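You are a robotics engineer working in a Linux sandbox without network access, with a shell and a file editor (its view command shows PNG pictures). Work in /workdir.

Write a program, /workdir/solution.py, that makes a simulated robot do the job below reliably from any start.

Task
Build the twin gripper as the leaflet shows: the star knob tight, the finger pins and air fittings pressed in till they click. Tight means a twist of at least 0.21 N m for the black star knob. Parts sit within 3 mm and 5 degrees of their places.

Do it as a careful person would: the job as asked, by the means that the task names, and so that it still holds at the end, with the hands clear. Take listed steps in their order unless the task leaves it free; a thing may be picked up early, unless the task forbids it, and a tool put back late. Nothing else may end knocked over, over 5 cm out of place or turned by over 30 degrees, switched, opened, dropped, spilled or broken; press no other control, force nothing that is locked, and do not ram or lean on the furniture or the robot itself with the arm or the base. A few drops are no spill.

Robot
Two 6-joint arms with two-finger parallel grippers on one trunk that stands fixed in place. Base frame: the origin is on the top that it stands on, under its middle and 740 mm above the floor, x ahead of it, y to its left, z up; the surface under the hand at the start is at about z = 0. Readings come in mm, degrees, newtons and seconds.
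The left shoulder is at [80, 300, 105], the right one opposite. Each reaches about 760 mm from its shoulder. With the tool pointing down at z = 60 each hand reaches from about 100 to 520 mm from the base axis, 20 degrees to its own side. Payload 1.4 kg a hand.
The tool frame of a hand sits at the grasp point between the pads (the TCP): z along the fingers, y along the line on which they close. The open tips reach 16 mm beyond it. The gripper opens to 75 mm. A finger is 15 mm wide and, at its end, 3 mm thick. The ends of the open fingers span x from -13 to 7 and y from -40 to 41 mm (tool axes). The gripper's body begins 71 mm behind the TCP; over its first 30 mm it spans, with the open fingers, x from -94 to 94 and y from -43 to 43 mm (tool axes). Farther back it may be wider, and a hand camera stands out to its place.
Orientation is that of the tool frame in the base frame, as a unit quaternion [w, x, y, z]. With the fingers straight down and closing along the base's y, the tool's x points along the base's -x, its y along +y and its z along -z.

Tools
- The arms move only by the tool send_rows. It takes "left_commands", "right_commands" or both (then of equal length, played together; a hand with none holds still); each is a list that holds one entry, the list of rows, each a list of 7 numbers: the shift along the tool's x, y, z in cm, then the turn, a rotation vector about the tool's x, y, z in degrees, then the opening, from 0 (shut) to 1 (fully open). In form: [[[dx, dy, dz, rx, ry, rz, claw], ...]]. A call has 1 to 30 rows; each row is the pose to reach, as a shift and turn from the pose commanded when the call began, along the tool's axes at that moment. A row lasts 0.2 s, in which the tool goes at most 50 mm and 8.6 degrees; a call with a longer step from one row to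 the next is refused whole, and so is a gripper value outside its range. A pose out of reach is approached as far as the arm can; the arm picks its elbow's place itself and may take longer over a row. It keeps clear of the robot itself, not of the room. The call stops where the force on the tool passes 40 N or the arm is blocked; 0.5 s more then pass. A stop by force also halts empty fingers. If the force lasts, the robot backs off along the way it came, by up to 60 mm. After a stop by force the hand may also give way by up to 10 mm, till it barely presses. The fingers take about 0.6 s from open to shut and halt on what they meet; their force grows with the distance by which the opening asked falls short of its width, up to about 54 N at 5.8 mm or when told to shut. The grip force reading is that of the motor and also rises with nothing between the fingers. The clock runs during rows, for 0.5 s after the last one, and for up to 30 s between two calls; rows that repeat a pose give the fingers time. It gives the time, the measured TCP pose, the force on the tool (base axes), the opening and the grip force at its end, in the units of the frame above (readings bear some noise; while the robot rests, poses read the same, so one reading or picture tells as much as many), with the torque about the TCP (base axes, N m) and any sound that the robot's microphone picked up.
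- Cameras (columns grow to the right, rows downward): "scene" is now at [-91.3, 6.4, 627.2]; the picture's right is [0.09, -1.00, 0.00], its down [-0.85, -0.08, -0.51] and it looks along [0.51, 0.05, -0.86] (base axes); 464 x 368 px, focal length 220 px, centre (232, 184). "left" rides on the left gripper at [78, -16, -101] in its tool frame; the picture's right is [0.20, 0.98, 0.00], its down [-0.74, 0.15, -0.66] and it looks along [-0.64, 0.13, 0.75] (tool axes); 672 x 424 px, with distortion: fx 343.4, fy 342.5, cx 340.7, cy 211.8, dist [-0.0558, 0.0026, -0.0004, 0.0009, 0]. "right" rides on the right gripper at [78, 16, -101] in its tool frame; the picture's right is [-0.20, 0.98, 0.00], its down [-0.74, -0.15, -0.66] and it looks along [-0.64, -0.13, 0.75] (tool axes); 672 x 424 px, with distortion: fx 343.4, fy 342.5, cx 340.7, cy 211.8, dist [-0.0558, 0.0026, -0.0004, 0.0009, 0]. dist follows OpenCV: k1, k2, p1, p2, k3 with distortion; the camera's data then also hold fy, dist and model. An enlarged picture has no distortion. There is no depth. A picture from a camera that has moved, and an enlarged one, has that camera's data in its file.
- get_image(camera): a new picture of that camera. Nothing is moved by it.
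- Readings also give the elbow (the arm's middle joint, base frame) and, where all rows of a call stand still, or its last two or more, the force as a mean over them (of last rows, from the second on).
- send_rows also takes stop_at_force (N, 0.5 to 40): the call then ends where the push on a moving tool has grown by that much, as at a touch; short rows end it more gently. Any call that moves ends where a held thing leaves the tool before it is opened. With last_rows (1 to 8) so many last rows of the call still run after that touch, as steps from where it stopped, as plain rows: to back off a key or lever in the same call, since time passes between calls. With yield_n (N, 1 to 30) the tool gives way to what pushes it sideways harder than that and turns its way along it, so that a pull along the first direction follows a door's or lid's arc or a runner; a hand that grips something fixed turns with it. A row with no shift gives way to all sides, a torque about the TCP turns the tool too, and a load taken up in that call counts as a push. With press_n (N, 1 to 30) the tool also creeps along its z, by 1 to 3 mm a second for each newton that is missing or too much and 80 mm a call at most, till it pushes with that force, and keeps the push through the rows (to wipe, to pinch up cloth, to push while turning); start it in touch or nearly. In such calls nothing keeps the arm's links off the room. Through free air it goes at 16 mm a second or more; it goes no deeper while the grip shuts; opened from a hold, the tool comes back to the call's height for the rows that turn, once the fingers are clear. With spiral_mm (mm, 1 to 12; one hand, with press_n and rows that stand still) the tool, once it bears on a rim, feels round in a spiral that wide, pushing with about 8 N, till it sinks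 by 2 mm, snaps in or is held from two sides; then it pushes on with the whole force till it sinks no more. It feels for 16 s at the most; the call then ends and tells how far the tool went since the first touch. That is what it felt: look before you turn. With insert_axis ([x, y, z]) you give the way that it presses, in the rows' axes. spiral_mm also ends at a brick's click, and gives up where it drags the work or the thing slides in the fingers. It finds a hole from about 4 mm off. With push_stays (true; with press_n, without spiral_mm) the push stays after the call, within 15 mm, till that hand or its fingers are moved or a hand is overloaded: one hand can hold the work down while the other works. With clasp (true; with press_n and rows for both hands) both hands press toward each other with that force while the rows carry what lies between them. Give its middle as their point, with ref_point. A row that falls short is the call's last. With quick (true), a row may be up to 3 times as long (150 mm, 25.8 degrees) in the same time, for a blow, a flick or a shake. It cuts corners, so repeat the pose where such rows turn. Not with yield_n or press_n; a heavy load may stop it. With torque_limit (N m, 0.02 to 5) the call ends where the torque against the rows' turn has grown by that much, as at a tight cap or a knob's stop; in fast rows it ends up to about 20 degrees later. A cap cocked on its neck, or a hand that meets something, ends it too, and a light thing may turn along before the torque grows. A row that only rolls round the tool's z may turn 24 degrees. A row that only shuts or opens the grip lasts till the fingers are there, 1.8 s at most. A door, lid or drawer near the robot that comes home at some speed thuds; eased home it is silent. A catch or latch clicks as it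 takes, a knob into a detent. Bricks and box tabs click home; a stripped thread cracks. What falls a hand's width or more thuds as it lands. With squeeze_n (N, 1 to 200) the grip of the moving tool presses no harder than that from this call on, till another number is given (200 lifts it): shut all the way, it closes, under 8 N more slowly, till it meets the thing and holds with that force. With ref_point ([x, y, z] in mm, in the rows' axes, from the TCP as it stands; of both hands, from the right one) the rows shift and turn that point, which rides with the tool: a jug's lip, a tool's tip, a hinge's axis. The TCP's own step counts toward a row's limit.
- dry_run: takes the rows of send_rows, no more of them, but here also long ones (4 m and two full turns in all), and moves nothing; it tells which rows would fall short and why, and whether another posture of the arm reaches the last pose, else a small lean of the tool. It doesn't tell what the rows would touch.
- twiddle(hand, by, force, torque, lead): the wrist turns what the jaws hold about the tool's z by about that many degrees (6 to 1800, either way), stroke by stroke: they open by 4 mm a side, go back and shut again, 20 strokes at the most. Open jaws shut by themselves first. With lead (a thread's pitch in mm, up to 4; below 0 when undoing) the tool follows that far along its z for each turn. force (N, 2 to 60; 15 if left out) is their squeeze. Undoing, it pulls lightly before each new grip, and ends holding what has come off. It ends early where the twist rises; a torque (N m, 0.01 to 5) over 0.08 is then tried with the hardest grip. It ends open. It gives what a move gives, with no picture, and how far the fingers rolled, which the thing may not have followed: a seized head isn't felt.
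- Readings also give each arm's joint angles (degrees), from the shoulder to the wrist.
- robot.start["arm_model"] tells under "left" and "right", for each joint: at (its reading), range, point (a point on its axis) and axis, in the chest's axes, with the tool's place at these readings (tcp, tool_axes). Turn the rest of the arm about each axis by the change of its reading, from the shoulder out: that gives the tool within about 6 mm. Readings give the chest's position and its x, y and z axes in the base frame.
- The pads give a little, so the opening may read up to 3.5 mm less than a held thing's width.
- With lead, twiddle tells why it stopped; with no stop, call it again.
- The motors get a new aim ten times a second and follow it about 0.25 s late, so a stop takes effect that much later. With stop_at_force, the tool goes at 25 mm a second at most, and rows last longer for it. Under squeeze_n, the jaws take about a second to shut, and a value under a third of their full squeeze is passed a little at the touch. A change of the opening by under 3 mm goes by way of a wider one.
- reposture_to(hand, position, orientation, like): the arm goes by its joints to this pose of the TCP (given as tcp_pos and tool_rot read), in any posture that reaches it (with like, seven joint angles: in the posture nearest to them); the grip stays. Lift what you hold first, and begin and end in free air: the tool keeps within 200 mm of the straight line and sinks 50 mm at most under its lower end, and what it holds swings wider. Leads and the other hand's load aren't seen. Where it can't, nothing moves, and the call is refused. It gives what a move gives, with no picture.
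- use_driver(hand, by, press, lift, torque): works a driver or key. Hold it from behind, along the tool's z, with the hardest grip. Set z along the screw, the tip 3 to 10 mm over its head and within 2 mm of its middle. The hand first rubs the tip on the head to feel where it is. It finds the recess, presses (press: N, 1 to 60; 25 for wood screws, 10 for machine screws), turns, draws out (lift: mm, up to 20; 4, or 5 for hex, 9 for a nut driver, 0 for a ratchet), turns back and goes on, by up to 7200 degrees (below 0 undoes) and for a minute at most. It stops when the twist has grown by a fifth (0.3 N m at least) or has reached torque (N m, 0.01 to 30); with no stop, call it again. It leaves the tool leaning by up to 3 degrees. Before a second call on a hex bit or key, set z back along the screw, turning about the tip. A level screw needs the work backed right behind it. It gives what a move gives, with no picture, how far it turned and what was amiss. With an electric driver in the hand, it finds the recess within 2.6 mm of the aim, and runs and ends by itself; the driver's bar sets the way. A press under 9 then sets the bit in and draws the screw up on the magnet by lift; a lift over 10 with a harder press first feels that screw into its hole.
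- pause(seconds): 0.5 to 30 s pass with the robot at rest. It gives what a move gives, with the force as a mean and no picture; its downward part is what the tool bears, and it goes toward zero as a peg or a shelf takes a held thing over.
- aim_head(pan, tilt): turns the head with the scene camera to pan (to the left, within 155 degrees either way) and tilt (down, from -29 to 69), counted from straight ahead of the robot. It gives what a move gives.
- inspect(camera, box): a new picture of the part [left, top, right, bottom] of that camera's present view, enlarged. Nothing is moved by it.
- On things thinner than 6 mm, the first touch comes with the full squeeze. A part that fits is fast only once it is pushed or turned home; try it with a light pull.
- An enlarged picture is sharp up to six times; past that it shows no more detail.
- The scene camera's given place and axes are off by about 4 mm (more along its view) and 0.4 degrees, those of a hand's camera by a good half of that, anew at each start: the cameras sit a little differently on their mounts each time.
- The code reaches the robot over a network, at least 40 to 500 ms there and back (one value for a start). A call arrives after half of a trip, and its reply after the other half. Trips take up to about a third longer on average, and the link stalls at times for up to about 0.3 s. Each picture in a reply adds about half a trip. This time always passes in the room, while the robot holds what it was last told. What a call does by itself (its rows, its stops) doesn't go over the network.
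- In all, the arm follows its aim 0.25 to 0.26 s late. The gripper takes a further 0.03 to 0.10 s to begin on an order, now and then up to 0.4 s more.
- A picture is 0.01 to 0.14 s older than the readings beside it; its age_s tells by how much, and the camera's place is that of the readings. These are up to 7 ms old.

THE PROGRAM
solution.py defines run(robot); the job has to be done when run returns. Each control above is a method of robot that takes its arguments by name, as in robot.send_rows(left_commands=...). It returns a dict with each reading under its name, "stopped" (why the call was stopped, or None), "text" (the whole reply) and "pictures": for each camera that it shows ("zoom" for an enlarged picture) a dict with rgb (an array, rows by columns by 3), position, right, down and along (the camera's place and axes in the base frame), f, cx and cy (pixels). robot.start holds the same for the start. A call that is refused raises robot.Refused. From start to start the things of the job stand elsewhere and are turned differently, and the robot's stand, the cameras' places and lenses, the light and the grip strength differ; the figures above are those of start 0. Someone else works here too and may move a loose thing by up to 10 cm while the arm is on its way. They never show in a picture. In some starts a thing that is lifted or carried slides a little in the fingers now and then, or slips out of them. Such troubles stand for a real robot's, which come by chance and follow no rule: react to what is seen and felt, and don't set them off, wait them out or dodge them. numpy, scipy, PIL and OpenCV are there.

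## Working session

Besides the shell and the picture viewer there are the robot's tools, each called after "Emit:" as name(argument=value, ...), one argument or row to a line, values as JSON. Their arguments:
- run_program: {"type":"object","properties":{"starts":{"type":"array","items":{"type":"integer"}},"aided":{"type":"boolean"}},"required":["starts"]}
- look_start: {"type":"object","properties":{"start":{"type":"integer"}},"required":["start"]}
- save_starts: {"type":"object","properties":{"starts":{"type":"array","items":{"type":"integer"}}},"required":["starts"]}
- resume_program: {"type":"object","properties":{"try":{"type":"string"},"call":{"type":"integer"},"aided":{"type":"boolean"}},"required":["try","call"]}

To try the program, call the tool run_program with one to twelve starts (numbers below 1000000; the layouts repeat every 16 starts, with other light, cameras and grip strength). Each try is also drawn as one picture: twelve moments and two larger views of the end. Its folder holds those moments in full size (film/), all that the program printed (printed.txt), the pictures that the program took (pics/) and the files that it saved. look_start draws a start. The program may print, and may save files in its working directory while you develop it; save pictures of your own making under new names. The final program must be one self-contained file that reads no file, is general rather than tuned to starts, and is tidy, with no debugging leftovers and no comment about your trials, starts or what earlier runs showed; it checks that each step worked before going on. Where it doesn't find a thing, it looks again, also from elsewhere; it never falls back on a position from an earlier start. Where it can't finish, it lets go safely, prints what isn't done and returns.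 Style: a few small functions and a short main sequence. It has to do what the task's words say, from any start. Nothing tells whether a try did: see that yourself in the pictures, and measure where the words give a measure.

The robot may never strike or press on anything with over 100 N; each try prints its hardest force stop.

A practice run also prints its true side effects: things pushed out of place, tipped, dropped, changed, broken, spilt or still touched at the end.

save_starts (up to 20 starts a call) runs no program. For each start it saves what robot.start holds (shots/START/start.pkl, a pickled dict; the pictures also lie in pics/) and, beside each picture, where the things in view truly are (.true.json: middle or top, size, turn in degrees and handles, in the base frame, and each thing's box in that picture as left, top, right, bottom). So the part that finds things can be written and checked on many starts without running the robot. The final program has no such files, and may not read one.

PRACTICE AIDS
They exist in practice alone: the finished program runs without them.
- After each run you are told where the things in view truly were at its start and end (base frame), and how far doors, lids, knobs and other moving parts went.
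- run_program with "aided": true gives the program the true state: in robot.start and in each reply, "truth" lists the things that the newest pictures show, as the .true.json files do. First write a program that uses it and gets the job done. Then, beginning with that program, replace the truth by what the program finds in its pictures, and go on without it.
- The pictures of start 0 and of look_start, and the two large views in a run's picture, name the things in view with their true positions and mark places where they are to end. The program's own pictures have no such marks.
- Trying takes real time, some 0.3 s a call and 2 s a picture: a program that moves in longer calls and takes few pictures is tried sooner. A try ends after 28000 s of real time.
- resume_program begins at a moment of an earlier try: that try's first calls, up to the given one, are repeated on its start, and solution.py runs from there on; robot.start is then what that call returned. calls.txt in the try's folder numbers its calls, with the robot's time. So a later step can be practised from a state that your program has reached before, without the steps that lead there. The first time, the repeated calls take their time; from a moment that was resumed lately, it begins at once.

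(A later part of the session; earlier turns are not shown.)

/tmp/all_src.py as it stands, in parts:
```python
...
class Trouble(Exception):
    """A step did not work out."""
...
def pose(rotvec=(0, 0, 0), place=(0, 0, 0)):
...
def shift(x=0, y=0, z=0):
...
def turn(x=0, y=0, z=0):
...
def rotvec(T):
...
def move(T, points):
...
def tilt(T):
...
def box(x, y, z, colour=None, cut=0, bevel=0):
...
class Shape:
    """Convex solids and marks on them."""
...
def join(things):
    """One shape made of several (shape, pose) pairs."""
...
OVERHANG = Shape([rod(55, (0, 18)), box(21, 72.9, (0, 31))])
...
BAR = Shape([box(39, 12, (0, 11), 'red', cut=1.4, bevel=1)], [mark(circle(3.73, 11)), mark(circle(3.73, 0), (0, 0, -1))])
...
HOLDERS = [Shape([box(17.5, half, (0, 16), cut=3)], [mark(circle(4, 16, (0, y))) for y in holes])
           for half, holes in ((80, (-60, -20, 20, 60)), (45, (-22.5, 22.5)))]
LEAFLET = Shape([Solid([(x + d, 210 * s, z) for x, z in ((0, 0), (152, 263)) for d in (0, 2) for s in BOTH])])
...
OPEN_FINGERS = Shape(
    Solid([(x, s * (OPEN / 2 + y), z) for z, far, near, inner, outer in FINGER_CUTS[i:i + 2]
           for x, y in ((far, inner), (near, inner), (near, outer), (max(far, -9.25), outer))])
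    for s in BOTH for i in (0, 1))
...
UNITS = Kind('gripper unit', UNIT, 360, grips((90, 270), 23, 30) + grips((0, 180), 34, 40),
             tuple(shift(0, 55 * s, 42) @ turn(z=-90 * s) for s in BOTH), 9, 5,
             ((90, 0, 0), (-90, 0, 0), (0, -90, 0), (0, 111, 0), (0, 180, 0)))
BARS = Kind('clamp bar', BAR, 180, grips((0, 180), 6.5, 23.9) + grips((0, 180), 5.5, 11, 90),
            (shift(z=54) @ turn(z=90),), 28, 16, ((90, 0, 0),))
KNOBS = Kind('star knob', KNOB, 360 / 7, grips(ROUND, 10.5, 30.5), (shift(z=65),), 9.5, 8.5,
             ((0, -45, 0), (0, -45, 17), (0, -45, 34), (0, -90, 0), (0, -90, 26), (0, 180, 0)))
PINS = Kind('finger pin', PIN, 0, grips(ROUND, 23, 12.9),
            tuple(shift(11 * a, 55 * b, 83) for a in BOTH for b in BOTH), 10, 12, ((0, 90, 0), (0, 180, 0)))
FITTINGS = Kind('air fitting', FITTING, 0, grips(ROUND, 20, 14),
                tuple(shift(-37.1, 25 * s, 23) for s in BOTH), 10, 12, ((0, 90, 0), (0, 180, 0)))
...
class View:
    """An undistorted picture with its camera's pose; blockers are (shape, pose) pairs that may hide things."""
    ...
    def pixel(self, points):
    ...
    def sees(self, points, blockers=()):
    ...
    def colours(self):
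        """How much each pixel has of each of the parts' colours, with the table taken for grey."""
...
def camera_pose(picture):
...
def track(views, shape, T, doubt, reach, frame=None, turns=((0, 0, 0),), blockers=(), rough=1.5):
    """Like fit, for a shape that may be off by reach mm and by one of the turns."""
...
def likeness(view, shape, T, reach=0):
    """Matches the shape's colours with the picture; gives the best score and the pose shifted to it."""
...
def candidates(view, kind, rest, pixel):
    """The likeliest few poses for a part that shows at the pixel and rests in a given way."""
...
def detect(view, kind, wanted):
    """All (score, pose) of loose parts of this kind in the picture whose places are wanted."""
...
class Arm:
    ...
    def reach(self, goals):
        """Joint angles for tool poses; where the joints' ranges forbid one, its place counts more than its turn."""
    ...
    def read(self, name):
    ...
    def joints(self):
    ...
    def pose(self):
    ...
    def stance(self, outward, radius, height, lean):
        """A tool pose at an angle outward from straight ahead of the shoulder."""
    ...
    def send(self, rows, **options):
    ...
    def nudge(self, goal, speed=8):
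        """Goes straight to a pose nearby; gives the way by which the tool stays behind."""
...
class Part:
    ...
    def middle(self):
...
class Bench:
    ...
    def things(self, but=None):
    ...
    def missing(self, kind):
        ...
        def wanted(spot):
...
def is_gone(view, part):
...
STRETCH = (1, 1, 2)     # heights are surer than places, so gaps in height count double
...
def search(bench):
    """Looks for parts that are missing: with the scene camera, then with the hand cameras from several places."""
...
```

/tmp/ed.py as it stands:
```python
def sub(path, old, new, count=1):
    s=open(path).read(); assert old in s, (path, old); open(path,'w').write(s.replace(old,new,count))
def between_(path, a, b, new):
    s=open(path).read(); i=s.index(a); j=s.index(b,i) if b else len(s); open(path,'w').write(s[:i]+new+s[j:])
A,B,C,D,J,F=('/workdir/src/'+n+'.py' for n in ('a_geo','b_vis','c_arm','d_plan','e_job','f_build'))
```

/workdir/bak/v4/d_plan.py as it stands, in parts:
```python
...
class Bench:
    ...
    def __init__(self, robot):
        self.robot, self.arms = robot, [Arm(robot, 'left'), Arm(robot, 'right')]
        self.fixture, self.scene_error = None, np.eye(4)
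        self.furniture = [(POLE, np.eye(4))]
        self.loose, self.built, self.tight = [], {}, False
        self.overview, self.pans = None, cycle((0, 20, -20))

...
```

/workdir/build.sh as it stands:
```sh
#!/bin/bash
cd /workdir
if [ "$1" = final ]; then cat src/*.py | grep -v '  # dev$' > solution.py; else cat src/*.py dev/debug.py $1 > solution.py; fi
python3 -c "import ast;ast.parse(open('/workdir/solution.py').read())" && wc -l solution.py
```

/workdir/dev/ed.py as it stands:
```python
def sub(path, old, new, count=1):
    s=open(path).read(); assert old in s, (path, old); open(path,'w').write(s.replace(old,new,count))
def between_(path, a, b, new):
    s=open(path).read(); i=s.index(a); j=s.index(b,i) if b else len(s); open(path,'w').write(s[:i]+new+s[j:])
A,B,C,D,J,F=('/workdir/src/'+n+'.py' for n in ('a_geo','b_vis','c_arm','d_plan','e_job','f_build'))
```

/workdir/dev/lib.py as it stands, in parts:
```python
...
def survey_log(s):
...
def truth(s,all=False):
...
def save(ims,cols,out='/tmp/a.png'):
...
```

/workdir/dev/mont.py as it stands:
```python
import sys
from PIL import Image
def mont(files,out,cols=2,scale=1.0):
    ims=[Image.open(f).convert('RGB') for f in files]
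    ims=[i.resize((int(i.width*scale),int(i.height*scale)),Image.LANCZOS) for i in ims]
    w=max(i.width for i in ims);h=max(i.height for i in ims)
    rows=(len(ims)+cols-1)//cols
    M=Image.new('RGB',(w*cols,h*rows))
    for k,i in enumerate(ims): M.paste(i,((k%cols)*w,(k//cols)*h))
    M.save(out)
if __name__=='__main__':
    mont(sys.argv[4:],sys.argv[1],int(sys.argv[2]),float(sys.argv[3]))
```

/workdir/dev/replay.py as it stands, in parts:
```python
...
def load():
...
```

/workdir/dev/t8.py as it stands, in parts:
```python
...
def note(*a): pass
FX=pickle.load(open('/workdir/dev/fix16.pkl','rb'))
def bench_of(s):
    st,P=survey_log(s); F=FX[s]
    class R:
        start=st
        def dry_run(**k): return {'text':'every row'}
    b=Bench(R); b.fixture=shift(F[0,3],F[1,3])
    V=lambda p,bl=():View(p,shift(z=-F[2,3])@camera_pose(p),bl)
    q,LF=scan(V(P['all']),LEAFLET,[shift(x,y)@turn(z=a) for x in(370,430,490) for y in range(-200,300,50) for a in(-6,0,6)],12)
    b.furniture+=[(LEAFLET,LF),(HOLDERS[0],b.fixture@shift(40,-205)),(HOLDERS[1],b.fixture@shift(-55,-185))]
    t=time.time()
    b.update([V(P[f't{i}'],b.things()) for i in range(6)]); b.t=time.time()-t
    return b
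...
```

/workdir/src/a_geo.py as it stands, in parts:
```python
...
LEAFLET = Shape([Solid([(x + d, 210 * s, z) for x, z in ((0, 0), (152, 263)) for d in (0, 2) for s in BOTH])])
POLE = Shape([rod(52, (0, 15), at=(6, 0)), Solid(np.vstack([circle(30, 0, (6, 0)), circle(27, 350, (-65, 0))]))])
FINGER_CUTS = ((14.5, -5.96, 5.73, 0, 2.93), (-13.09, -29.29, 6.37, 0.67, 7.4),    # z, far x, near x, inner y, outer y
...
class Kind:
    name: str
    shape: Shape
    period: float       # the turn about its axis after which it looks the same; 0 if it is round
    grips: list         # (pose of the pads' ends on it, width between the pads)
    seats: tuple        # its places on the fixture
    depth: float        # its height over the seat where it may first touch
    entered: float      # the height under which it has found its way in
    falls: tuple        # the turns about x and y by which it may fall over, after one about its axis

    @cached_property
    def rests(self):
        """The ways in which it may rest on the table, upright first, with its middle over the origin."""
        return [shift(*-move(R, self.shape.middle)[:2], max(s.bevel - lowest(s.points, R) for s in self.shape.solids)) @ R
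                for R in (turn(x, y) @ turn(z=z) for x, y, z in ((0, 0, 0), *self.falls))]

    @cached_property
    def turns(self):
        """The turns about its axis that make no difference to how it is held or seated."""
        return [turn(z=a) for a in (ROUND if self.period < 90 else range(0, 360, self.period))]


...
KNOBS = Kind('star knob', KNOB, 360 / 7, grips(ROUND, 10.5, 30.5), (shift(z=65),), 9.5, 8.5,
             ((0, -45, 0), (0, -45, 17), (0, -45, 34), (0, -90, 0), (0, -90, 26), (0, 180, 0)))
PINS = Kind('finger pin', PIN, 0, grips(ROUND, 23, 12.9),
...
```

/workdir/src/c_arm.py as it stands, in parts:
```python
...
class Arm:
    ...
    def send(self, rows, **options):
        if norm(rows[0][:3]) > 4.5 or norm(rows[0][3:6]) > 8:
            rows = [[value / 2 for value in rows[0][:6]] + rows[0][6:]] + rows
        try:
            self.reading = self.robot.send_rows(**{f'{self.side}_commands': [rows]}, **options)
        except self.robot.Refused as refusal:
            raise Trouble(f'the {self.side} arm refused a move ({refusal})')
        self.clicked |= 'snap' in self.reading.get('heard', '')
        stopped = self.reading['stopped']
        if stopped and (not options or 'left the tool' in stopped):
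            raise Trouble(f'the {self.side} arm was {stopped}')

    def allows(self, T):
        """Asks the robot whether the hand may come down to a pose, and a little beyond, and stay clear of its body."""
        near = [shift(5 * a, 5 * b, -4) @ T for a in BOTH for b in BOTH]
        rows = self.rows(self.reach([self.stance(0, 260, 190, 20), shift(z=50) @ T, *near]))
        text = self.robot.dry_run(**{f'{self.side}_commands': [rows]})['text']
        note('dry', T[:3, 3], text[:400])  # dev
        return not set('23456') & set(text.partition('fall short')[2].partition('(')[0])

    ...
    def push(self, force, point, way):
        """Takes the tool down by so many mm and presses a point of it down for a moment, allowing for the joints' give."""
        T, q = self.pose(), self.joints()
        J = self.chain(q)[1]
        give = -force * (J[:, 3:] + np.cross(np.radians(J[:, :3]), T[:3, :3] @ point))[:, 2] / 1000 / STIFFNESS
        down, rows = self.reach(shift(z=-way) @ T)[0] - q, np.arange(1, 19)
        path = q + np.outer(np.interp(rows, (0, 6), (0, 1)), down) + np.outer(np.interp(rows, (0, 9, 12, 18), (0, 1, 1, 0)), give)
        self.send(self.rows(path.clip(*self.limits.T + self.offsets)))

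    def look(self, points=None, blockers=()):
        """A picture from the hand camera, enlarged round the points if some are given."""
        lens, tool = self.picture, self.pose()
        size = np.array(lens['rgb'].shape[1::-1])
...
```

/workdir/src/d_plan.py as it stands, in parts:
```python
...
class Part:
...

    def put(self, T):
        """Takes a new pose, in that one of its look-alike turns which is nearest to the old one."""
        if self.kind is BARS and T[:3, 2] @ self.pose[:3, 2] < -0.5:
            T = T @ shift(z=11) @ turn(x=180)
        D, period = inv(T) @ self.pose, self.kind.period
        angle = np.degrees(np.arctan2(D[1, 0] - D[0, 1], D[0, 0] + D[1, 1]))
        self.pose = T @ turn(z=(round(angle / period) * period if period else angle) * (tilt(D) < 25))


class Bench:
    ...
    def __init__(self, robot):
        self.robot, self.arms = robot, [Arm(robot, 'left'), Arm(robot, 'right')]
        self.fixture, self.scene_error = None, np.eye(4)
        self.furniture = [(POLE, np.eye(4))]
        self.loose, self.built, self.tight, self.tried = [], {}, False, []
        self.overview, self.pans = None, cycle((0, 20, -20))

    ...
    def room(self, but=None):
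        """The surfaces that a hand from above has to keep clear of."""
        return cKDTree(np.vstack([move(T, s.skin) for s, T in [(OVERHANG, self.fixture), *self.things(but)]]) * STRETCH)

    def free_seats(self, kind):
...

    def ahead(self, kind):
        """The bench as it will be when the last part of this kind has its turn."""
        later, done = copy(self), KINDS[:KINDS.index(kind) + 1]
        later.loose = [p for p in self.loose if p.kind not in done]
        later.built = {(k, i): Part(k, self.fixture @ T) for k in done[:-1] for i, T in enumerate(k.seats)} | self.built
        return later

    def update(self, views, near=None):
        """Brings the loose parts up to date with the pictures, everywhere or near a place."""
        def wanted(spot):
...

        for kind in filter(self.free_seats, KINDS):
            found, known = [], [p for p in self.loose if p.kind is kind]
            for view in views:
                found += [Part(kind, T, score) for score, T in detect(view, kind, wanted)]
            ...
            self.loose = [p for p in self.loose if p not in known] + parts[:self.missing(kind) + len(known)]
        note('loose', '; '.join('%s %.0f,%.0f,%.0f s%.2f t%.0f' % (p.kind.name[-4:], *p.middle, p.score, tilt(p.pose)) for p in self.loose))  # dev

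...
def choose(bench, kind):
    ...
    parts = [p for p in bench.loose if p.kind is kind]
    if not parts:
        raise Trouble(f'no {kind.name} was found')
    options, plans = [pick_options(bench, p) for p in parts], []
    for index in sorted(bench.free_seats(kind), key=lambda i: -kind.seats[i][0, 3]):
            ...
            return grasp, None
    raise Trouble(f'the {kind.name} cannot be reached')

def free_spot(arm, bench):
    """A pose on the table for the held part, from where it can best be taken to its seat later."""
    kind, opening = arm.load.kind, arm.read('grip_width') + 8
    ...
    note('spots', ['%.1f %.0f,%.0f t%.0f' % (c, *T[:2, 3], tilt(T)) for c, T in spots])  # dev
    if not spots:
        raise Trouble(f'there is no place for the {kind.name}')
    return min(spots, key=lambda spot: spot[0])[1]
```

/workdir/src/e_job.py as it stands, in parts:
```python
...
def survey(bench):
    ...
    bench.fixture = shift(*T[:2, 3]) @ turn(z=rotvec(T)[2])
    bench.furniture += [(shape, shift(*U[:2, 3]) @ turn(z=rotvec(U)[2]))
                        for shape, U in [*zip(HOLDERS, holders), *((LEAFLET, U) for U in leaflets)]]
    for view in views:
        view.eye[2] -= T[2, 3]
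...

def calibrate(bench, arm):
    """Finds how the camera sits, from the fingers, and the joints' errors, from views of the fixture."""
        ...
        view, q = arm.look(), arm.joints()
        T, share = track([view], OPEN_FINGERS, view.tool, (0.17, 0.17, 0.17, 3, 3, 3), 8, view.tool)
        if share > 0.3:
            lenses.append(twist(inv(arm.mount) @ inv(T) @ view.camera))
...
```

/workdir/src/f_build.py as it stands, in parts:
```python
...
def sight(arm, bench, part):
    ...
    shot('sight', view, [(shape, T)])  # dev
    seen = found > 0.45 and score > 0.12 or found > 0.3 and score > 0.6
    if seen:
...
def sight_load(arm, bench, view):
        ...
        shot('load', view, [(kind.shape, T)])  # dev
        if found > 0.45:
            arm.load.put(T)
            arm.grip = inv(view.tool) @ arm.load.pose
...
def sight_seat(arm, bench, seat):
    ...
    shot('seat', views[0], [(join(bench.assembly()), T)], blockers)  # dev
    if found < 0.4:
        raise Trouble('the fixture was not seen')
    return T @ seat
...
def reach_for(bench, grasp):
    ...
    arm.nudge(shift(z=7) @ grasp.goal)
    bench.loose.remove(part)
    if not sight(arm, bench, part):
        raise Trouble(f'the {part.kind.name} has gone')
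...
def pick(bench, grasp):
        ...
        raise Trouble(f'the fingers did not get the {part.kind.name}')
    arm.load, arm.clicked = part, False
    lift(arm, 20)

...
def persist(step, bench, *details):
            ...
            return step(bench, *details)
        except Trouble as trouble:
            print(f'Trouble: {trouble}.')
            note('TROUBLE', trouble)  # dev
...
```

```bash
cd /workdir; cat > /tmp/q.py <<'E'
import glob,pickle,re,numpy as np
for f in sorted(glob.glob('/workdir/runs/0[23]*/notes.txt')):
    L=open(f).read().split('\n')
    ev=[i for i,l in enumerate(L) if 'left the tool' in l and '>' in l]
    if not ev: continue
    try: t=pickle.load(open(f.replace('notes.txt','tape.pkl'),'rb'))
    except Exception: continue
    fx=[l for l in L if 'fixed fixture' in l]
    fx=np.array(re.findall(r'-?[\d.]+',fx[0].split('[')[1]),float)[:2] if fx else np.zeros(2)
    for i in ev:
        c=int(L[i].split()[0]); side='left' if 'left hand' in L[i] else 'right'
        g=[l for l in L[:i] if ' gripped ' in l]; p=[l for l in L[:i] if ' PLAN ' in l]
        if not g or not p: continue
        gc=int(g[-1].split()[0])
        row=int(re.search(r'row (\d+)',L[i]).group(1))
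        nxt=[l for l in L[i:] if ' PLAN ' in l]
        print(f[14:25],' '.join(p[-1].split()[2:4]),'from',(np.array(t[gc][2][side+'_tcp_pos'][:2])-fx).round(),'calls',c-gc,'row',row,'dt %.1f'%(t[c][2]['time_s']-t[gc][2]['time_s']),'hand',(np.array(t[c][2][side+'_tcp_pos'])-np.r_[fx,0]).round(),'next',nxt[0].split('[')[-1] if nxt else '',fx.round())
E
python3 /tmp/q.py
```

```text
023_start32 gripper unit from [-18. 261.] calls 2 row 1 dt 3.1 hand [-17. 261. 104.] next 240.99 376.84  25.39] [281.  67.]
024_start33 gripper unit from [103.  44.] calls 2 row 1 dt 2.9 hand [103.  43.  91.] next 337.62 209.75  25.1 ] [227. 168.]
024_start34 air fitting from [  96. -211.] calls 2 row 7 dt 4.7 hand [  94. -194.  185.] next  368.   -141.82    6.8 ] [284.  74.]
028_start51 gripper unit from [132. -57.] calls 2 row 9 dt 4.8 hand [ 93. -35. 152.] next 439.08 -24.19  24.86] [282.  24.]
030_start52 clamp bar from [295. 123.] calls 1 row 5 dt 2.0 hand [294. 124.  74.] next 293.94 123.79   4.42] [0. 0.]
030_start52 clamp bar from [255. 123.] calls 2 row 10 dt 4.3 hand [284.  15. 157.] next 237.84 104.89   4.66] [0. 0.]
030_start52 clamp bar from [162. 123.] calls 1 row 5 dt 2.0 hand [163. 122.  77.] next 163.41 117.36   5.42] [0. 0.]
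033_start53 gripper unit from [-53. 296.] calls 1 row 5 dt 2.5 hand [-52. 297. 102.] next 225.89 347.76  25.03] [282.  64.]
033_start54 gripper unit from [-116.  -66.] calls 2 row 8 dt 4.5 hand [-84. -42. 158.] next 218.61 -31.13  24.79] [288.  70.]
033_start55 star knob from [-233.   46.] calls 2 row 13 dt 6.0 hand [-127.   12.  112.] next  102.55 -105.04   10.26] [ 280. -130.]
033_start57 air fitting from [115. -38.] calls 2 row 9 dt 5.4 hand [ 91. -33. 183.] next 440.4   68.63   6.79] [278.  18.]
033_start57 air fitting from [-62. 162.] calls 2 row 10 dt 4.9 hand [-49. 152. 179.] next 204.73 167.95   6.95] [278.  18.]
```

```bash
cd /workdir; grep -h -o '"name": "scrap tray"[^}]*' shots/0/pics/*scene*.true.json | head -1; cat > /tmp/e.py <<'E'
exec(open('/workdir/dev/ed.py').read())
sub(A,"POLE = Shape(","NEXT_DOOR = Shape([box((-85, 75), (-760, -382), (0, 42)), box((-110, 20), (495, 625), (0, 30))])    # from the fixture\nPOLE = Shape(")
sub(A,"""    falls: tuple        # the turns about x and y by which it may fall over, after one about its axis
""","""    falls: tuple        # the turns about x and y by which it may fall over, after one about its axis
    plain: float = 0.45     # the share of its edges that a close picture has to show
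""")
sub(A,"(0, -90, 26), (0, 180, 0)))","(0, -90, 26), (0, 180, 0)), 0.34)")
# arm
sub(C,'''        try:
            self.reading = self.robot.send_rows(**{f'{self.side}_commands': [rows]}, **options)
        except self.robot.Refused as refusal:
            raise Trouble(f'the {self.side} arm refused a move ({refusal})')
''','''        self.reading = self.robot.send_rows(**{f'{self.side}_commands': [rows]}, **options)
''')
sub(C,"raise Trouble(f'the {self.side} arm was {stopped}')","raise Trouble(stopped.partition(';')[0])")
between_(C,"        rows = self.rows(self.reach([self.stance(0, 260","        text = self.robot.dry_run",'''        home, *down = self.reach([self.stance(0, 260, 190, 20), shift(z=50) @ T, *near])
        rows = self.rows([(self.joints() + home) / 2, home, (home + down[0]) / 2, *down])
''')
sub(C,"set('23456')","set('45678')")
sub(C,'''        self.send(self.rows(path.clip(*self.limits.T + self.offsets)))
''','''        self.send(self.rows(path.clip(*self.limits.T + self.offsets)))
        short = way - (T - self.pose())[2, 3]
        if short > 3 and not self.clicked:
            self.nudge(shift(z=short - 2) @ self.pose())
''')
# bench
sub(D,"self.loose, self.built, self.tight, self.tried = [], {}, False, []","self.loose, self.built, self.tight = [], {}, False\n        self.tried, self.vain = [], []      # tool poses of the grasps so far; sightings that came to nothing")
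sub(D,'''        return cKDTree(np.vstack([move(T, s.skin) for s, T in [(OVERHANG, self.fixture), *self.things(but)]]) * STRETCH)
''','''        things = self.things(but) + [(OVERHANG, self.fixture)] * (self.fixture is not None)
        return cKDTree(np.vstack([move(T, shape.skin) for shape, T in things]) * STRETCH)
''')
between_(D,"            found, known = [], [p for p","        note('loose'",'''            known, parts = [p for p in self.loose if p.kind is kind], []
            found = [Part(kind, T, score) for view in views for score, T in detect(view, kind, wanted)]
            for new in found:
                new.score -= 0.2 * len(new.matches(self.vain))
            for new in sorted(found, key=lambda p: -p.score):
                apart = all(norm(new.middle - p.middle) > 0.7 * np.ptp(kind.shape.corners[:, 0]) + 3 for p in parts)
                if apart and new.score > (0.5 if new.matches(known) else 0.58):
                    old = next((p for p in new.matches(known) if p not in parts), new)
                    old.put(new.pose)
                    old.score = new.score
                    parts.append(old)
            self.vain += [p for p in known if p not in parts and any(is_gone(view, p) for view in views)]
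            unseen = [p for p in known if p not in parts + self.vain]
            parts = sorted(parts + unseen, key=lambda p: 0.15 * (p in unseen) - p.score)
            self.loose = [p for p in self.loose if p not in known] + parts[:self.missing(kind) + len(known)]
''')
sub(D,'''    def put(self, T):''','''    def matches(self, parts):
        return [p for p in parts if p.kind is self.kind and norm(p.middle - self.middle) < 20]

    def put(self, T):''')
sub(D,'''    def ahead(self, kind):''','''    def forget(self, part):
        self.loose.remove(part)
        self.vain.append(part)

    def ahead(self, kind):''')
sub(D,'''    if not parts:
        raise Trouble(f'no {kind.name} was found')''','''    if not parts:
        bench.vain.clear()
        raise Trouble(f'no {kind.name} was found')''')
sub(D,'''    raise Trouble(f'the {kind.name} cannot be reached')''','''    bench.forget(min(parts, key=lambda p: p.score))
    raise Trouble(f'the {kind.name} cannot be reached')''')
sub(D,'''    if not spots:
        raise Trouble(f'there is no place for the {kind.name}')
    return min(spots, key=lambda spot: spot[0])[1]''','''    return min(spots, key=lambda spot: spot[0])[1] if spots else bench.tried[-1] @ arm.grip''')
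sub(D,'''"""A pose on the table for the held part, from where it can best be taken to its seat later."""''','''"""A pose on the table from where the held part can best be taken to its seat later, or else where it came from."""''')
# looking
sub(J,'''    bench.furniture += [(shape, shift(*U[:2, 3]) @ turn(z=rotvec(U)[2]))
                        for shape, U in [*zip(HOLDERS, holders), *((LEAFLET, U) for U in leaflets)]]
''','''    bench.furniture += [(shape, shift(*U[:2, 3]) @ turn(z=rotvec(U)[2]))
                        for shape, U in [(NEXT_DOOR, T), *zip(HOLDERS, holders), *((LEAFLET, U) for U in leaflets)]]
''')
sub(J,'''        T, share = track([view], OPEN_FINGERS, view.tool, (0.17, 0.17, 0.17, 3, 3, 3), 8, view.tool)
''','''        T, share = find_fingers(view)
''')
sub(J,'''def calibrate(bench, arm):''','''def find_fingers(view):
    """The pose of the open hand in its own camera's picture, and the share of the fingers' edges that were found."""
    guesses = [shift(*far * view.camera[:3, 2]) @ view.tool for far in range(-10, 11, 5)]
    return max((track([view], OPEN_FINGERS, T, (0.17, 0.17, 0.17, 3, 3, 3), 8, T) for T in guesses), key=lambda f: f[1])


def calibrate(bench, arm):''')
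# handling
sub(F,"seen = found > 0.45 and score > 0.12 or found > 0.3 and score > 0.6","seen = found > part.kind.plain and score > 0.12 or found > 0.3 and score > 0.6")
sub(F,"        if found > 0.45:\n            arm.load.put(T)","        if found > kind.plain:\n            arm.load.put(T)")
sub(F,"    if found < 0.4:\n        raise Trouble('the fixture","    if found < 0.35:\n        raise Trouble('the fixture")
sub(F,"    bench.loose.remove(part)\n    if not sight","    bench.forget(part)\n    if not sight")
sub(F,"    arm.load, arm.clicked = part, False\n","    bench.vain.remove(part)\n    arm.load, arm.clicked = part, False\n")
sub(F,"        except Trouble as trouble:\n","        except (Trouble, bench.robot.Refused) as trouble:\n")
E
python3 /tmp/e.py; ./build.sh; sed -i 's/b.furniture+=\[(LEAFLET,LF),/b.furniture+=[(NEXT_DOOR,b.fixture),(LEAFLET,LF),/' dev/t8.py; (OMP_NUM_THREADS=1 timeout 570 python3 dev/t8.py 0 2 4 6 8 10 12 14 > /tmp/o1.txt 2>&1 &) ; OMP_NUM_THREADS=1 timeout 570 python3 dev/t8.py 11 1 3 5 7 9 13 15 > /tmp/o2.txt 2>&1; cat /tmp/o1.txt /tmp/o2.txt
```

```text
"name": "scrap tray", "centre": [235.0, 630.0, 14.0], "size": [120.0, 100.0, 28.0], "yaw": -90.0, "tilt": 0, "foot_top_z": [0.0, 28.0], "box": [28, 165, 80, 196]
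1565 solution.py
Traceback (most recent call last):
  File "/workdir/dev/t8.py", line 19, in <module>
    b=bench_of(s); o=[]; t=time.time()
  File "/workdir/dev/t8.py", line 15, in bench_of
    b.update([V(P[f't{i}'],b.things()) for i in range(6)]); b.t=time.time()-t
    ~~~~~~~~^^^^^^^^^^^^^^^^^^^^^^^^^^^^^^^^^^^^^^^^^^^^^^
  File "/tmp/all_src.py", line 804, in update
    found = [Part(kind, T, score) for view in views for score, T in detect(view, kind, wanted)]
                                                                    ~~~~~~^^^^^^^^^^^^^^^^^^^^
  File "/tmp/all_src.py", line 502, in detect
    if 0.05 < size < 4 and fresh and wanted(spot):
                                     ~~~~~~^^^^^^
  File "/tmp/all_src.py", line 800, in wanted
    return (norm(spot - near) < 160 if near is not None else -20 < spot[0] < 620) and view.sees(spot[None])[0]
                                                                                      ^^^^
NameError: name 'view' is not defined. Did you mean: 'View'?
Traceback (most recent call last):
  File "/workdir/dev/t8.py", line 19, in <module>
    b=bench_of(s); o=[]; t=time.time()
  File "/workdir/dev/t8.py", line 15, in bench_of
    b.update([V(P[f't{i}'],b.things()) for i in range(6)]); b.t=time.time()-t
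    ~~~~~~~~^^^^^^^^^^^^^^^^^^^^^^^^^^^^^^^^^^^^^^^^^^^^^^
  File "/tmp/all_src.py", line 804, in update
    found = [Part(kind, T, score) for view in views for score, T in detect(view, kind, wanted)]
                                                                    ~~~~~~^^^^^^^^^^^^^^^^^^^^
  File "/tmp/all_src.py", line 502, in detect
    if 0.05 < size < 4 and fresh and wanted(spot):
                                     ~~~~~~^^^^^^
  File "/tmp/all_src.py", line 800, in wanted
    return (norm(spot - near) < 160 if near is not None else -20 < spot[0] < 620) and view.sees(spot[None])[0]
                                                                                      ^^^^
NameError: name 'view' is not defined. Did you mean: 'View'?
```

```bash
cd /workdir; cat > /tmp/e.py <<'E'
exec(open('/workdir/dev/ed.py').read())
sub(D,"return (norm(spot - near) < 160 if near is not None else -20 < spot[0] < 620) and view.sees(spot[None])[0]","return -20 < spot[0] < 620 if near is None else norm(spot - near) < 160")
sub(B,"fresh and wanted(spot):","fresh and wanted(spot) and view.sees(spot[None])[0]:")
sub(A,"box((-110, 20), (495, 625)","box((-100, 10), (495, 625)")
E
python3 /tmp/e.py; ./build.sh; (OMP_NUM_THREADS=1 timeout 570 python3 dev/t8.py 0 2 4 6 8 10 12 14 > /tmp/o1.txt 2>&1 &) ; OMP_NUM_THREADS=1 timeout 570 python3 dev/t8.py 11 1 3 5 7 9 13 15 > /tmp/o2.txt 2>&1; cat /tmp/o1.txt /tmp/o2.txt
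```

```text
1565 solution.py
0  | nit r20:1.3+1.0 | nit l0:0.7+0.9 | bar l10:0.8+0.5 | nob l0:0.8+0.4 | pin r40:5.7+2.6 | pin r40:5.5+2.6 | pin r-20:1.8+2.1 | pin l10:0.2+1.6 | ing l-10:0.5+1.8 | ing l-10:0.6+1.6 29 68
2  | nit l-35:6.4+3.9 | nit l10:0.3+0.3 | bar l10:4.5+0.5 | nob l0:2.6+0.4 | pin r-10:0.4+1.6 | pin l0:0.7+0.7 | pin l-10:0.4+1.8 | no finger pin was found | ing r0:0.7+1.6 | ing r-10:0.7+1.9 28 52
4  | nit r0:1.9+0.3 | nit l0:0.9+0.5 | bar r10:0.5+0.5 | nob l0:0.6+1.3 | pin r-10:1.0+1.3 | pin r10:0.3+0.6 | pin r20:0.7+1.6 | pin l10:0.5+1.8 | ing r-10:0.7+1.8 | ing l0:0.1+1.7 33 64
6  | nit r10:1.7+0.5 | nit l0:0.2+0.3 | bar l10:0.3+0.5 | nob l0:0.3+0.4 | pin r-10:1.0+1.6 | pin r-20:1.0+2.4 | pin l10:0.5+1.9 | pin l10:0.3+1.6 | ing r-10:0.4+1.7 | ing l-10:0.4+1.4 32 86
8  | nit l0:1.1+0.6 | nit l0:0.4+0.3 | RELAY bar r-10(190,-96) 5.0 | nob l0:1.2+0.4 | pin l-10:1.2+1.5 | pin l20:0.9+0.7 | pin l0:0.8+2.2 | pin r20:0.7+2.4 | ing r0:0.9+1.8 | ing r0:0.3+3.4 43 66
11  | nit l0:1.0+0.8 | nit l10:6.4+1.2 | no clamp bar was found | nob l0:0.6+0.2 | pin r20:0.7+0.8 | pin l20:0.8+0.7 | pin l10:0.6+1.6 | pin l10:0.3+1.5 | ing l-20:1.0+4.2 | ing l-10:0.4+4.7 32 52
1  | nit l-10:0.5+0.6 | nit l0:0.8+0.2 | no clamp bar was found | nob l0:5.0+0.3 | pin l-10:4.5+1.2 | pin l10:0.9+0.3 | pin l10:0.5+1.7 | pin l10:0.3+1.5 | ing r0:0.7+3.7 | ing r30:1.6+4.1 46 52
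3  | nit l10:1.6+0.9 | nit r10:0.6+0.9 | bar l10:0.4+0.5 | nob l0:0.1+0.6 | pin r35:7.4+2.0 | pin r-20:1.4+2.0 | pin r-10:0.9+1.7 | pin l10:0.6+1.7 | ing l-10:0.3+1.7 | ing r-10:0.3+1.6 39 66
5  | nit l0:2.1+1.1 | nit l0:0.9+0.2 | bar l10:0.9+0.5 | nob r0:4.2+2.0 | pin l10:1.2+0.4 | pin r20:0.7+0.9 | pin r10:0.2+2.1 | pin l10:0.2+1.6 | ing l-10:1.3+1.8 | ing l-10:1.1+1.4 29 72
7  | nit l30:2.2+2.1 | nit l-10:1.4+2.0 | bar r0:1.9+1.5 | nob r0:6.2+0.3 | pin r10:0.6+0.3 | pin r10:0.4+0.3 | pin r10:0.4+1.5 | pin r10:0.2+1.7 | ing l30:2.8+3.4 | ing r-10:0.5+2.0 49 62
```

```bash
cd /workdir; pgrep -af t8.py; cat /tmp/o1.txt /tmp/o2.txt | cut -c1-60; grep -n "NEXT_DOOR\|def find_fingers\|def forget\|set('45678')\|short = way" src/*.py | cut -c1-120; cat > /tmp/q.py <<'E'
import sys; sys.argv=sys.argv[:1]; __name__='x'
exec(open('/workdir/dev/t8.py').read())
for s in (1,11):
    st,P=survey_log(s); F=FX[s]
    bar=[k[1] for k in truth(s) if k[0]=='bar'][0]; rel=np.array(bar)-F[:2,3]
    views=[View(P[f't{i}'],shift(z=-F[2,3])@camera_pose(P[f't{i}'])) for i in range(6)]
    p=np.array([[*bar,5.]])
    v=next(v for v in views if v.sees(p)[0])
    print(s,'bar',bar,'from fixture',rel.round(),'hidden by NEXT_DOOR',not v.sees(p,[(NEXT_DOOR,shift(*F[:2,3]))])[0])
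    Image.fromarray(v.rgb).save(f'/tmp/b{s}.png')
E
python3 /tmp/q.py; python3 dev/mont.py /tmp/m.png 2 1.2 /tmp/b1.png /tmp/b11.png
```

```text
0  | nit r20:1.3+1.0 | nit l0:0.7+0.9 | bar l10:0.8+0.5 | no
2  | nit l-35:6.4+3.9 | nit l10:0.3+0.3 | bar l10:4.5+0.5 | 
4  | nit r0:1.9+0.3 | nit l0:0.9+0.5 | bar r10:0.5+0.5 | nob
6  | nit r10:1.7+0.5 | nit l0:0.2+0.3 | bar l10:0.3+0.5 | no
8  | nit l0:1.1+0.6 | nit l0:0.4+0.3 | RELAY bar r-10(190,-9
11  | nit l0:1.0+0.8 | nit l10:6.4+1.2 | no clamp bar was fo
1  | nit l-10:0.5+0.6 | nit l0:0.8+0.2 | no clamp bar was fo
3  | nit l10:1.6+0.9 | nit r10:0.6+0.9 | bar l10:0.4+0.5 | n
5  | nit l0:2.1+1.1 | nit l0:0.9+0.2 | bar l10:0.9+0.5 | nob
7  | nit l30:2.2+2.1 | nit l-10:1.4+2.0 | bar r0:1.9+1.5 | n
src/a_geo.py:199:NEXT_DOOR = Shape([box((-85, 75), (-760, -382), (0, 42)), box((-100, 10), (495, 625), (0, 30))])    # f
src/c_arm.py:126:        return not set('45678') & set(text.partition('fall short')[2].partition('(')[0])
src/c_arm.py:204:        short = way - (T - self.pose())[2, 3]
src/d_plan.py:59:    def forget(self, part):
src/e_job.py:73:                        for shape, U in [(NEXT_DOOR, T), *zip(HOLDERS, holders), *((LEAFLET, U) for U in
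src/e_job.py:124:def find_fingers(view):
1 bar (332.0, 530.0) from fixture [ 95. 361.] hidden by NEXT_DOOR False
11 bar (175.0, 248.0) from fixture [-91.  77.] hidden by NEXT_DOOR False
```

View /tmp/m.png

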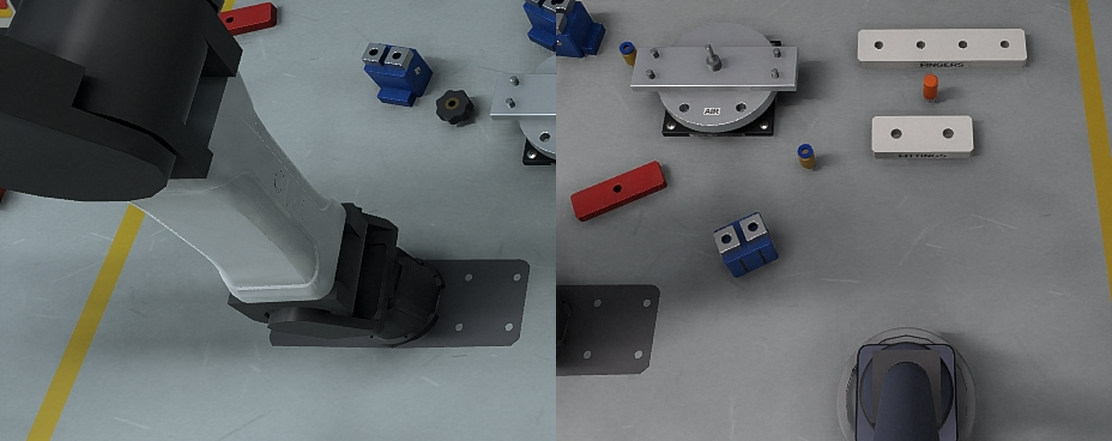

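```bash
cd /workdir; cat > /tmp/q.py <<'E'
import sys; sys.argv=sys.argv[:1]; __name__='x'
exec(open('/workdir/dev/t8.py').read())
s=11
st,P=survey_log(s); F=FX[s]
for i in range(6):
    v=View(P[f't{i}'],shift(z=-F[2,3])@camera_pose(P[f't{i}']))
    p=np.array([[175,248,5.]])
    if not v.sees(p)[0]: continue
    u=v.pixel(p)[0]; print('tile',i,'pixel',u)
    balanced = v.smooth / np.median(v.smooth[v.smooth.max(2) > 0.7 * v.smooth.mean()], 0)
    hsv=cv2.cvtColor(balanced.astype(np.float32), cv2.COLOR_RGB2HSV)
    x,y=u.astype(int); print(' rgb',v.rgb[y-2,x+14],'hsv',hsv[y-2,x+14],'red',v.colours['red'][y-2,x+14])
    print(' detect',[(round(sc,2),T[:3,3].round(),round(tilt(T))) for sc,T in detect(v,BARS,lambda s:True)])
    for rest in BARS.rests:
        for T in candidates(v,BARS,rest,u):
            U,found=track([v],BAR,T,(0.7,0.7,10,5,5,2),7)
            print('  cand',T[:3,3].round(),rotvec(T).round(),'->',U[:3,3].round(),rotvec(U).round(),round(found,2),round(likeness(v,BAR,U,1)[0],2))
b=bench_of(11); print([(p.kind.name,p.middle.round(),round(p.score,2)) for p in b.loose]); print([(T[:3,3].round(),rotvec(T).round()) for s,T in b.furniture])
E
python3 /tmp/q.py
```

```text
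tile 1 pixel [ 56.13 146.53]
 rgb [133  32  32] hsv [0.33 0.76 1.13] red 1.0
 detect []
  cand [161. 249.   0.] [  0.   0. 120.] -> [161. 249.  -0.] [ -0.  -0. 115.] 0.96 0.85
  cand [161. 250.   0.] [  0.   0. 108.] -> [161. 249.  -1.] [ -0.  -0. 115.] 0.96 0.85
  cand [161. 250.   0.] [  0.   0. 132.] -> [161. 249.  -0.] [ -0.   0. 125.] 0.54 0.62
  cand [158. 246.  12.] [52. 91. 91.] -> [156. 245.  12.] [55. 88. 87.] 0.61 0.56
  cand [168. 252.  12.] [ 81. -47. -47.] -> [165. 250.  12.] [ 79. -50. -50.] 0.63 0.56
  cand [166. 245.  12.] [ 72. -65. -65.] -> [164. 247.  12.] [ 72. -65. -65.] 0.32 0.35
tile 2 pixel [405.85 147.19]
 rgb [134  33  33] hsv [0.05 0.76 1.03] red 1.0
 detect []
  cand [161. 249.   0.] [  0.   0. 120.] -> [161. 249.  -0.] [ -0.  -0. 115.] 0.96 0.85
  cand [162. 249.   0.] [  0.   0. 108.] -> [161. 249.  -0.] [ -0.  -0. 115.] 0.96 0.85
  cand [161. 250.   0.] [  0.   0. 132.] -> [161. 249.  -1.] [ -0.  -0. 116.] 0.96 0.85
  cand [158. 245.  12.] [52. 91. 91.] -> [155. 245.  12.] [55. 88. 87.] 0.59 0.56
  cand [168. 251.  12.] [ 81. -47. -47.] -> [165. 249.  12.] [ 79. -50. -50.] 0.63 0.56
  cand [166. 245.  12.] [ 72. -65. -65.] -> [167. 246.  12.] [ 70. -68. -68.] 0.29 0.3
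[('gripper unit', array([112., 133.,  24.]), np.float64(0.93)), ('gripper unit', array([321., 318.,  25.]), np.float64(0.9)), ('star knob', array([254., 362.,  10.]), np.float64(0.8)), ('finger pin', array([393., -32.,  18.]), np.float64(0.91)), ('finger pin', array([256., -22.,  18.]), np.float64(0.9)), ('finger pin', array([ 379., -164.,   18.]), np.float64(0.89)), ('finger pin', array([435., -27.,  18.]), np.float64(0.87)), ('air fitting', array([188.,  87.,  15.]), np.float64(0.86)), ('air fitting', array([294., 259.,  15.]), np.float64(0.81))]
[(array([0., 0., 0.]), array([0., 0., 0.])), (array([266., 171.,   0.]), array([0., 0., 0.])), (array([452., 230.,   0.]), array([ 0., -0.,  6.])), (array([306., -34.,   0.]), array([0., 0., 0.])), (array([211., -14.,   0.]), array([0., 0., 0.]))]
```

```bash
cd /workdir; cat > /tmp/q.py <<'E'
import sys; sys.argv=sys.argv[:1]; __name__='x'
exec(open('/workdir/dev/t8.py').read())
import collections
K={'unit':UNITS,'bar':BARS,'knob':KNOBS,'pin':PINS,'fitting':FITTINGS}; out=collections.defaultdict(list)
for s in range(16):
    st,P=survey_log(s); F=FX[s]
    for i in range(6):
        v=View(P[f't{i}'],shift(z=-F[2,3])@camera_pose(P[f't{i}']))
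        for (n,xy) in truth(s):
            k=K[n]; p=np.array([[*xy,k.shape.middle[2]]])
            if not v.sees(p)[0]: continue
            for colour in k.shape.colours:
                mask = cv2.morphologyEx((v.colours[colour] > 0.6).astype(np.uint8), cv2.MORPH_OPEN, np.ones((2, 2)))
                _, _, stats, centres = cv2.connectedComponentsWithStats(mask)
                if len(centres)<2: continue
                d=norm(centres[1:]-v.pixel(p)[0],axis=1)
                j=np.argmax(np.where(d<22,stats[1:,4],0))
                if d[j]<22:
                    sz=stats[1+j,4]*(norm(p[0]-v.eye)/v.f)**2/np.ptp(k.shape.corners,axis=0).prod()**(2/3); out[n,colour].append(sz)
                    if s==11 and n=='bar': print('layout 11 bar size',sz)
for k in sorted(out): print(k,len(out[k]),np.percentile(out[k],[0,10,50,90,100]).round(2))
E
python3 /tmp/q.py
```

```text
layout 11 bar size 4.123543330489616
layout 11 bar size 4.127548234961674
('bar', 'red') 37 [2.01 2.43 3.16 3.68 4.13]
('fitting', 'blue') 24 [0.18 0.34 0.36 0.41 0.43]
('fitting', 'brass') 24 [0.14 0.24 0.45 0.59 0.7 ]
('knob', 'black') 23 [0.83 1.05 1.31 1.69 1.93]
('knob', 'gold') 23 [0.16 0.19 0.23 0.31 0.31]
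('pin', 'orange') 71 [0.58 0.84 1.06 1.23 1.41]
('unit', 'blue') 62 [0.01 0.7  0.94 1.25 1.33]
```

```bash
cd /workdir; sed -i 's/if 0.05 < size < 4 and/if 0.05 < size < 7 and/' src/b_vis.py; grep -n "size < 7" src/b_vis.py; ./build.sh dev/drop.py; mkdir -p bak/v7; cp src/*.py bak/v7/
```

```text
241:            if 0.05 < size < 7 and fresh and wanted(spot) and view.sees(spot[None])[0]:
1583 solution.py
```

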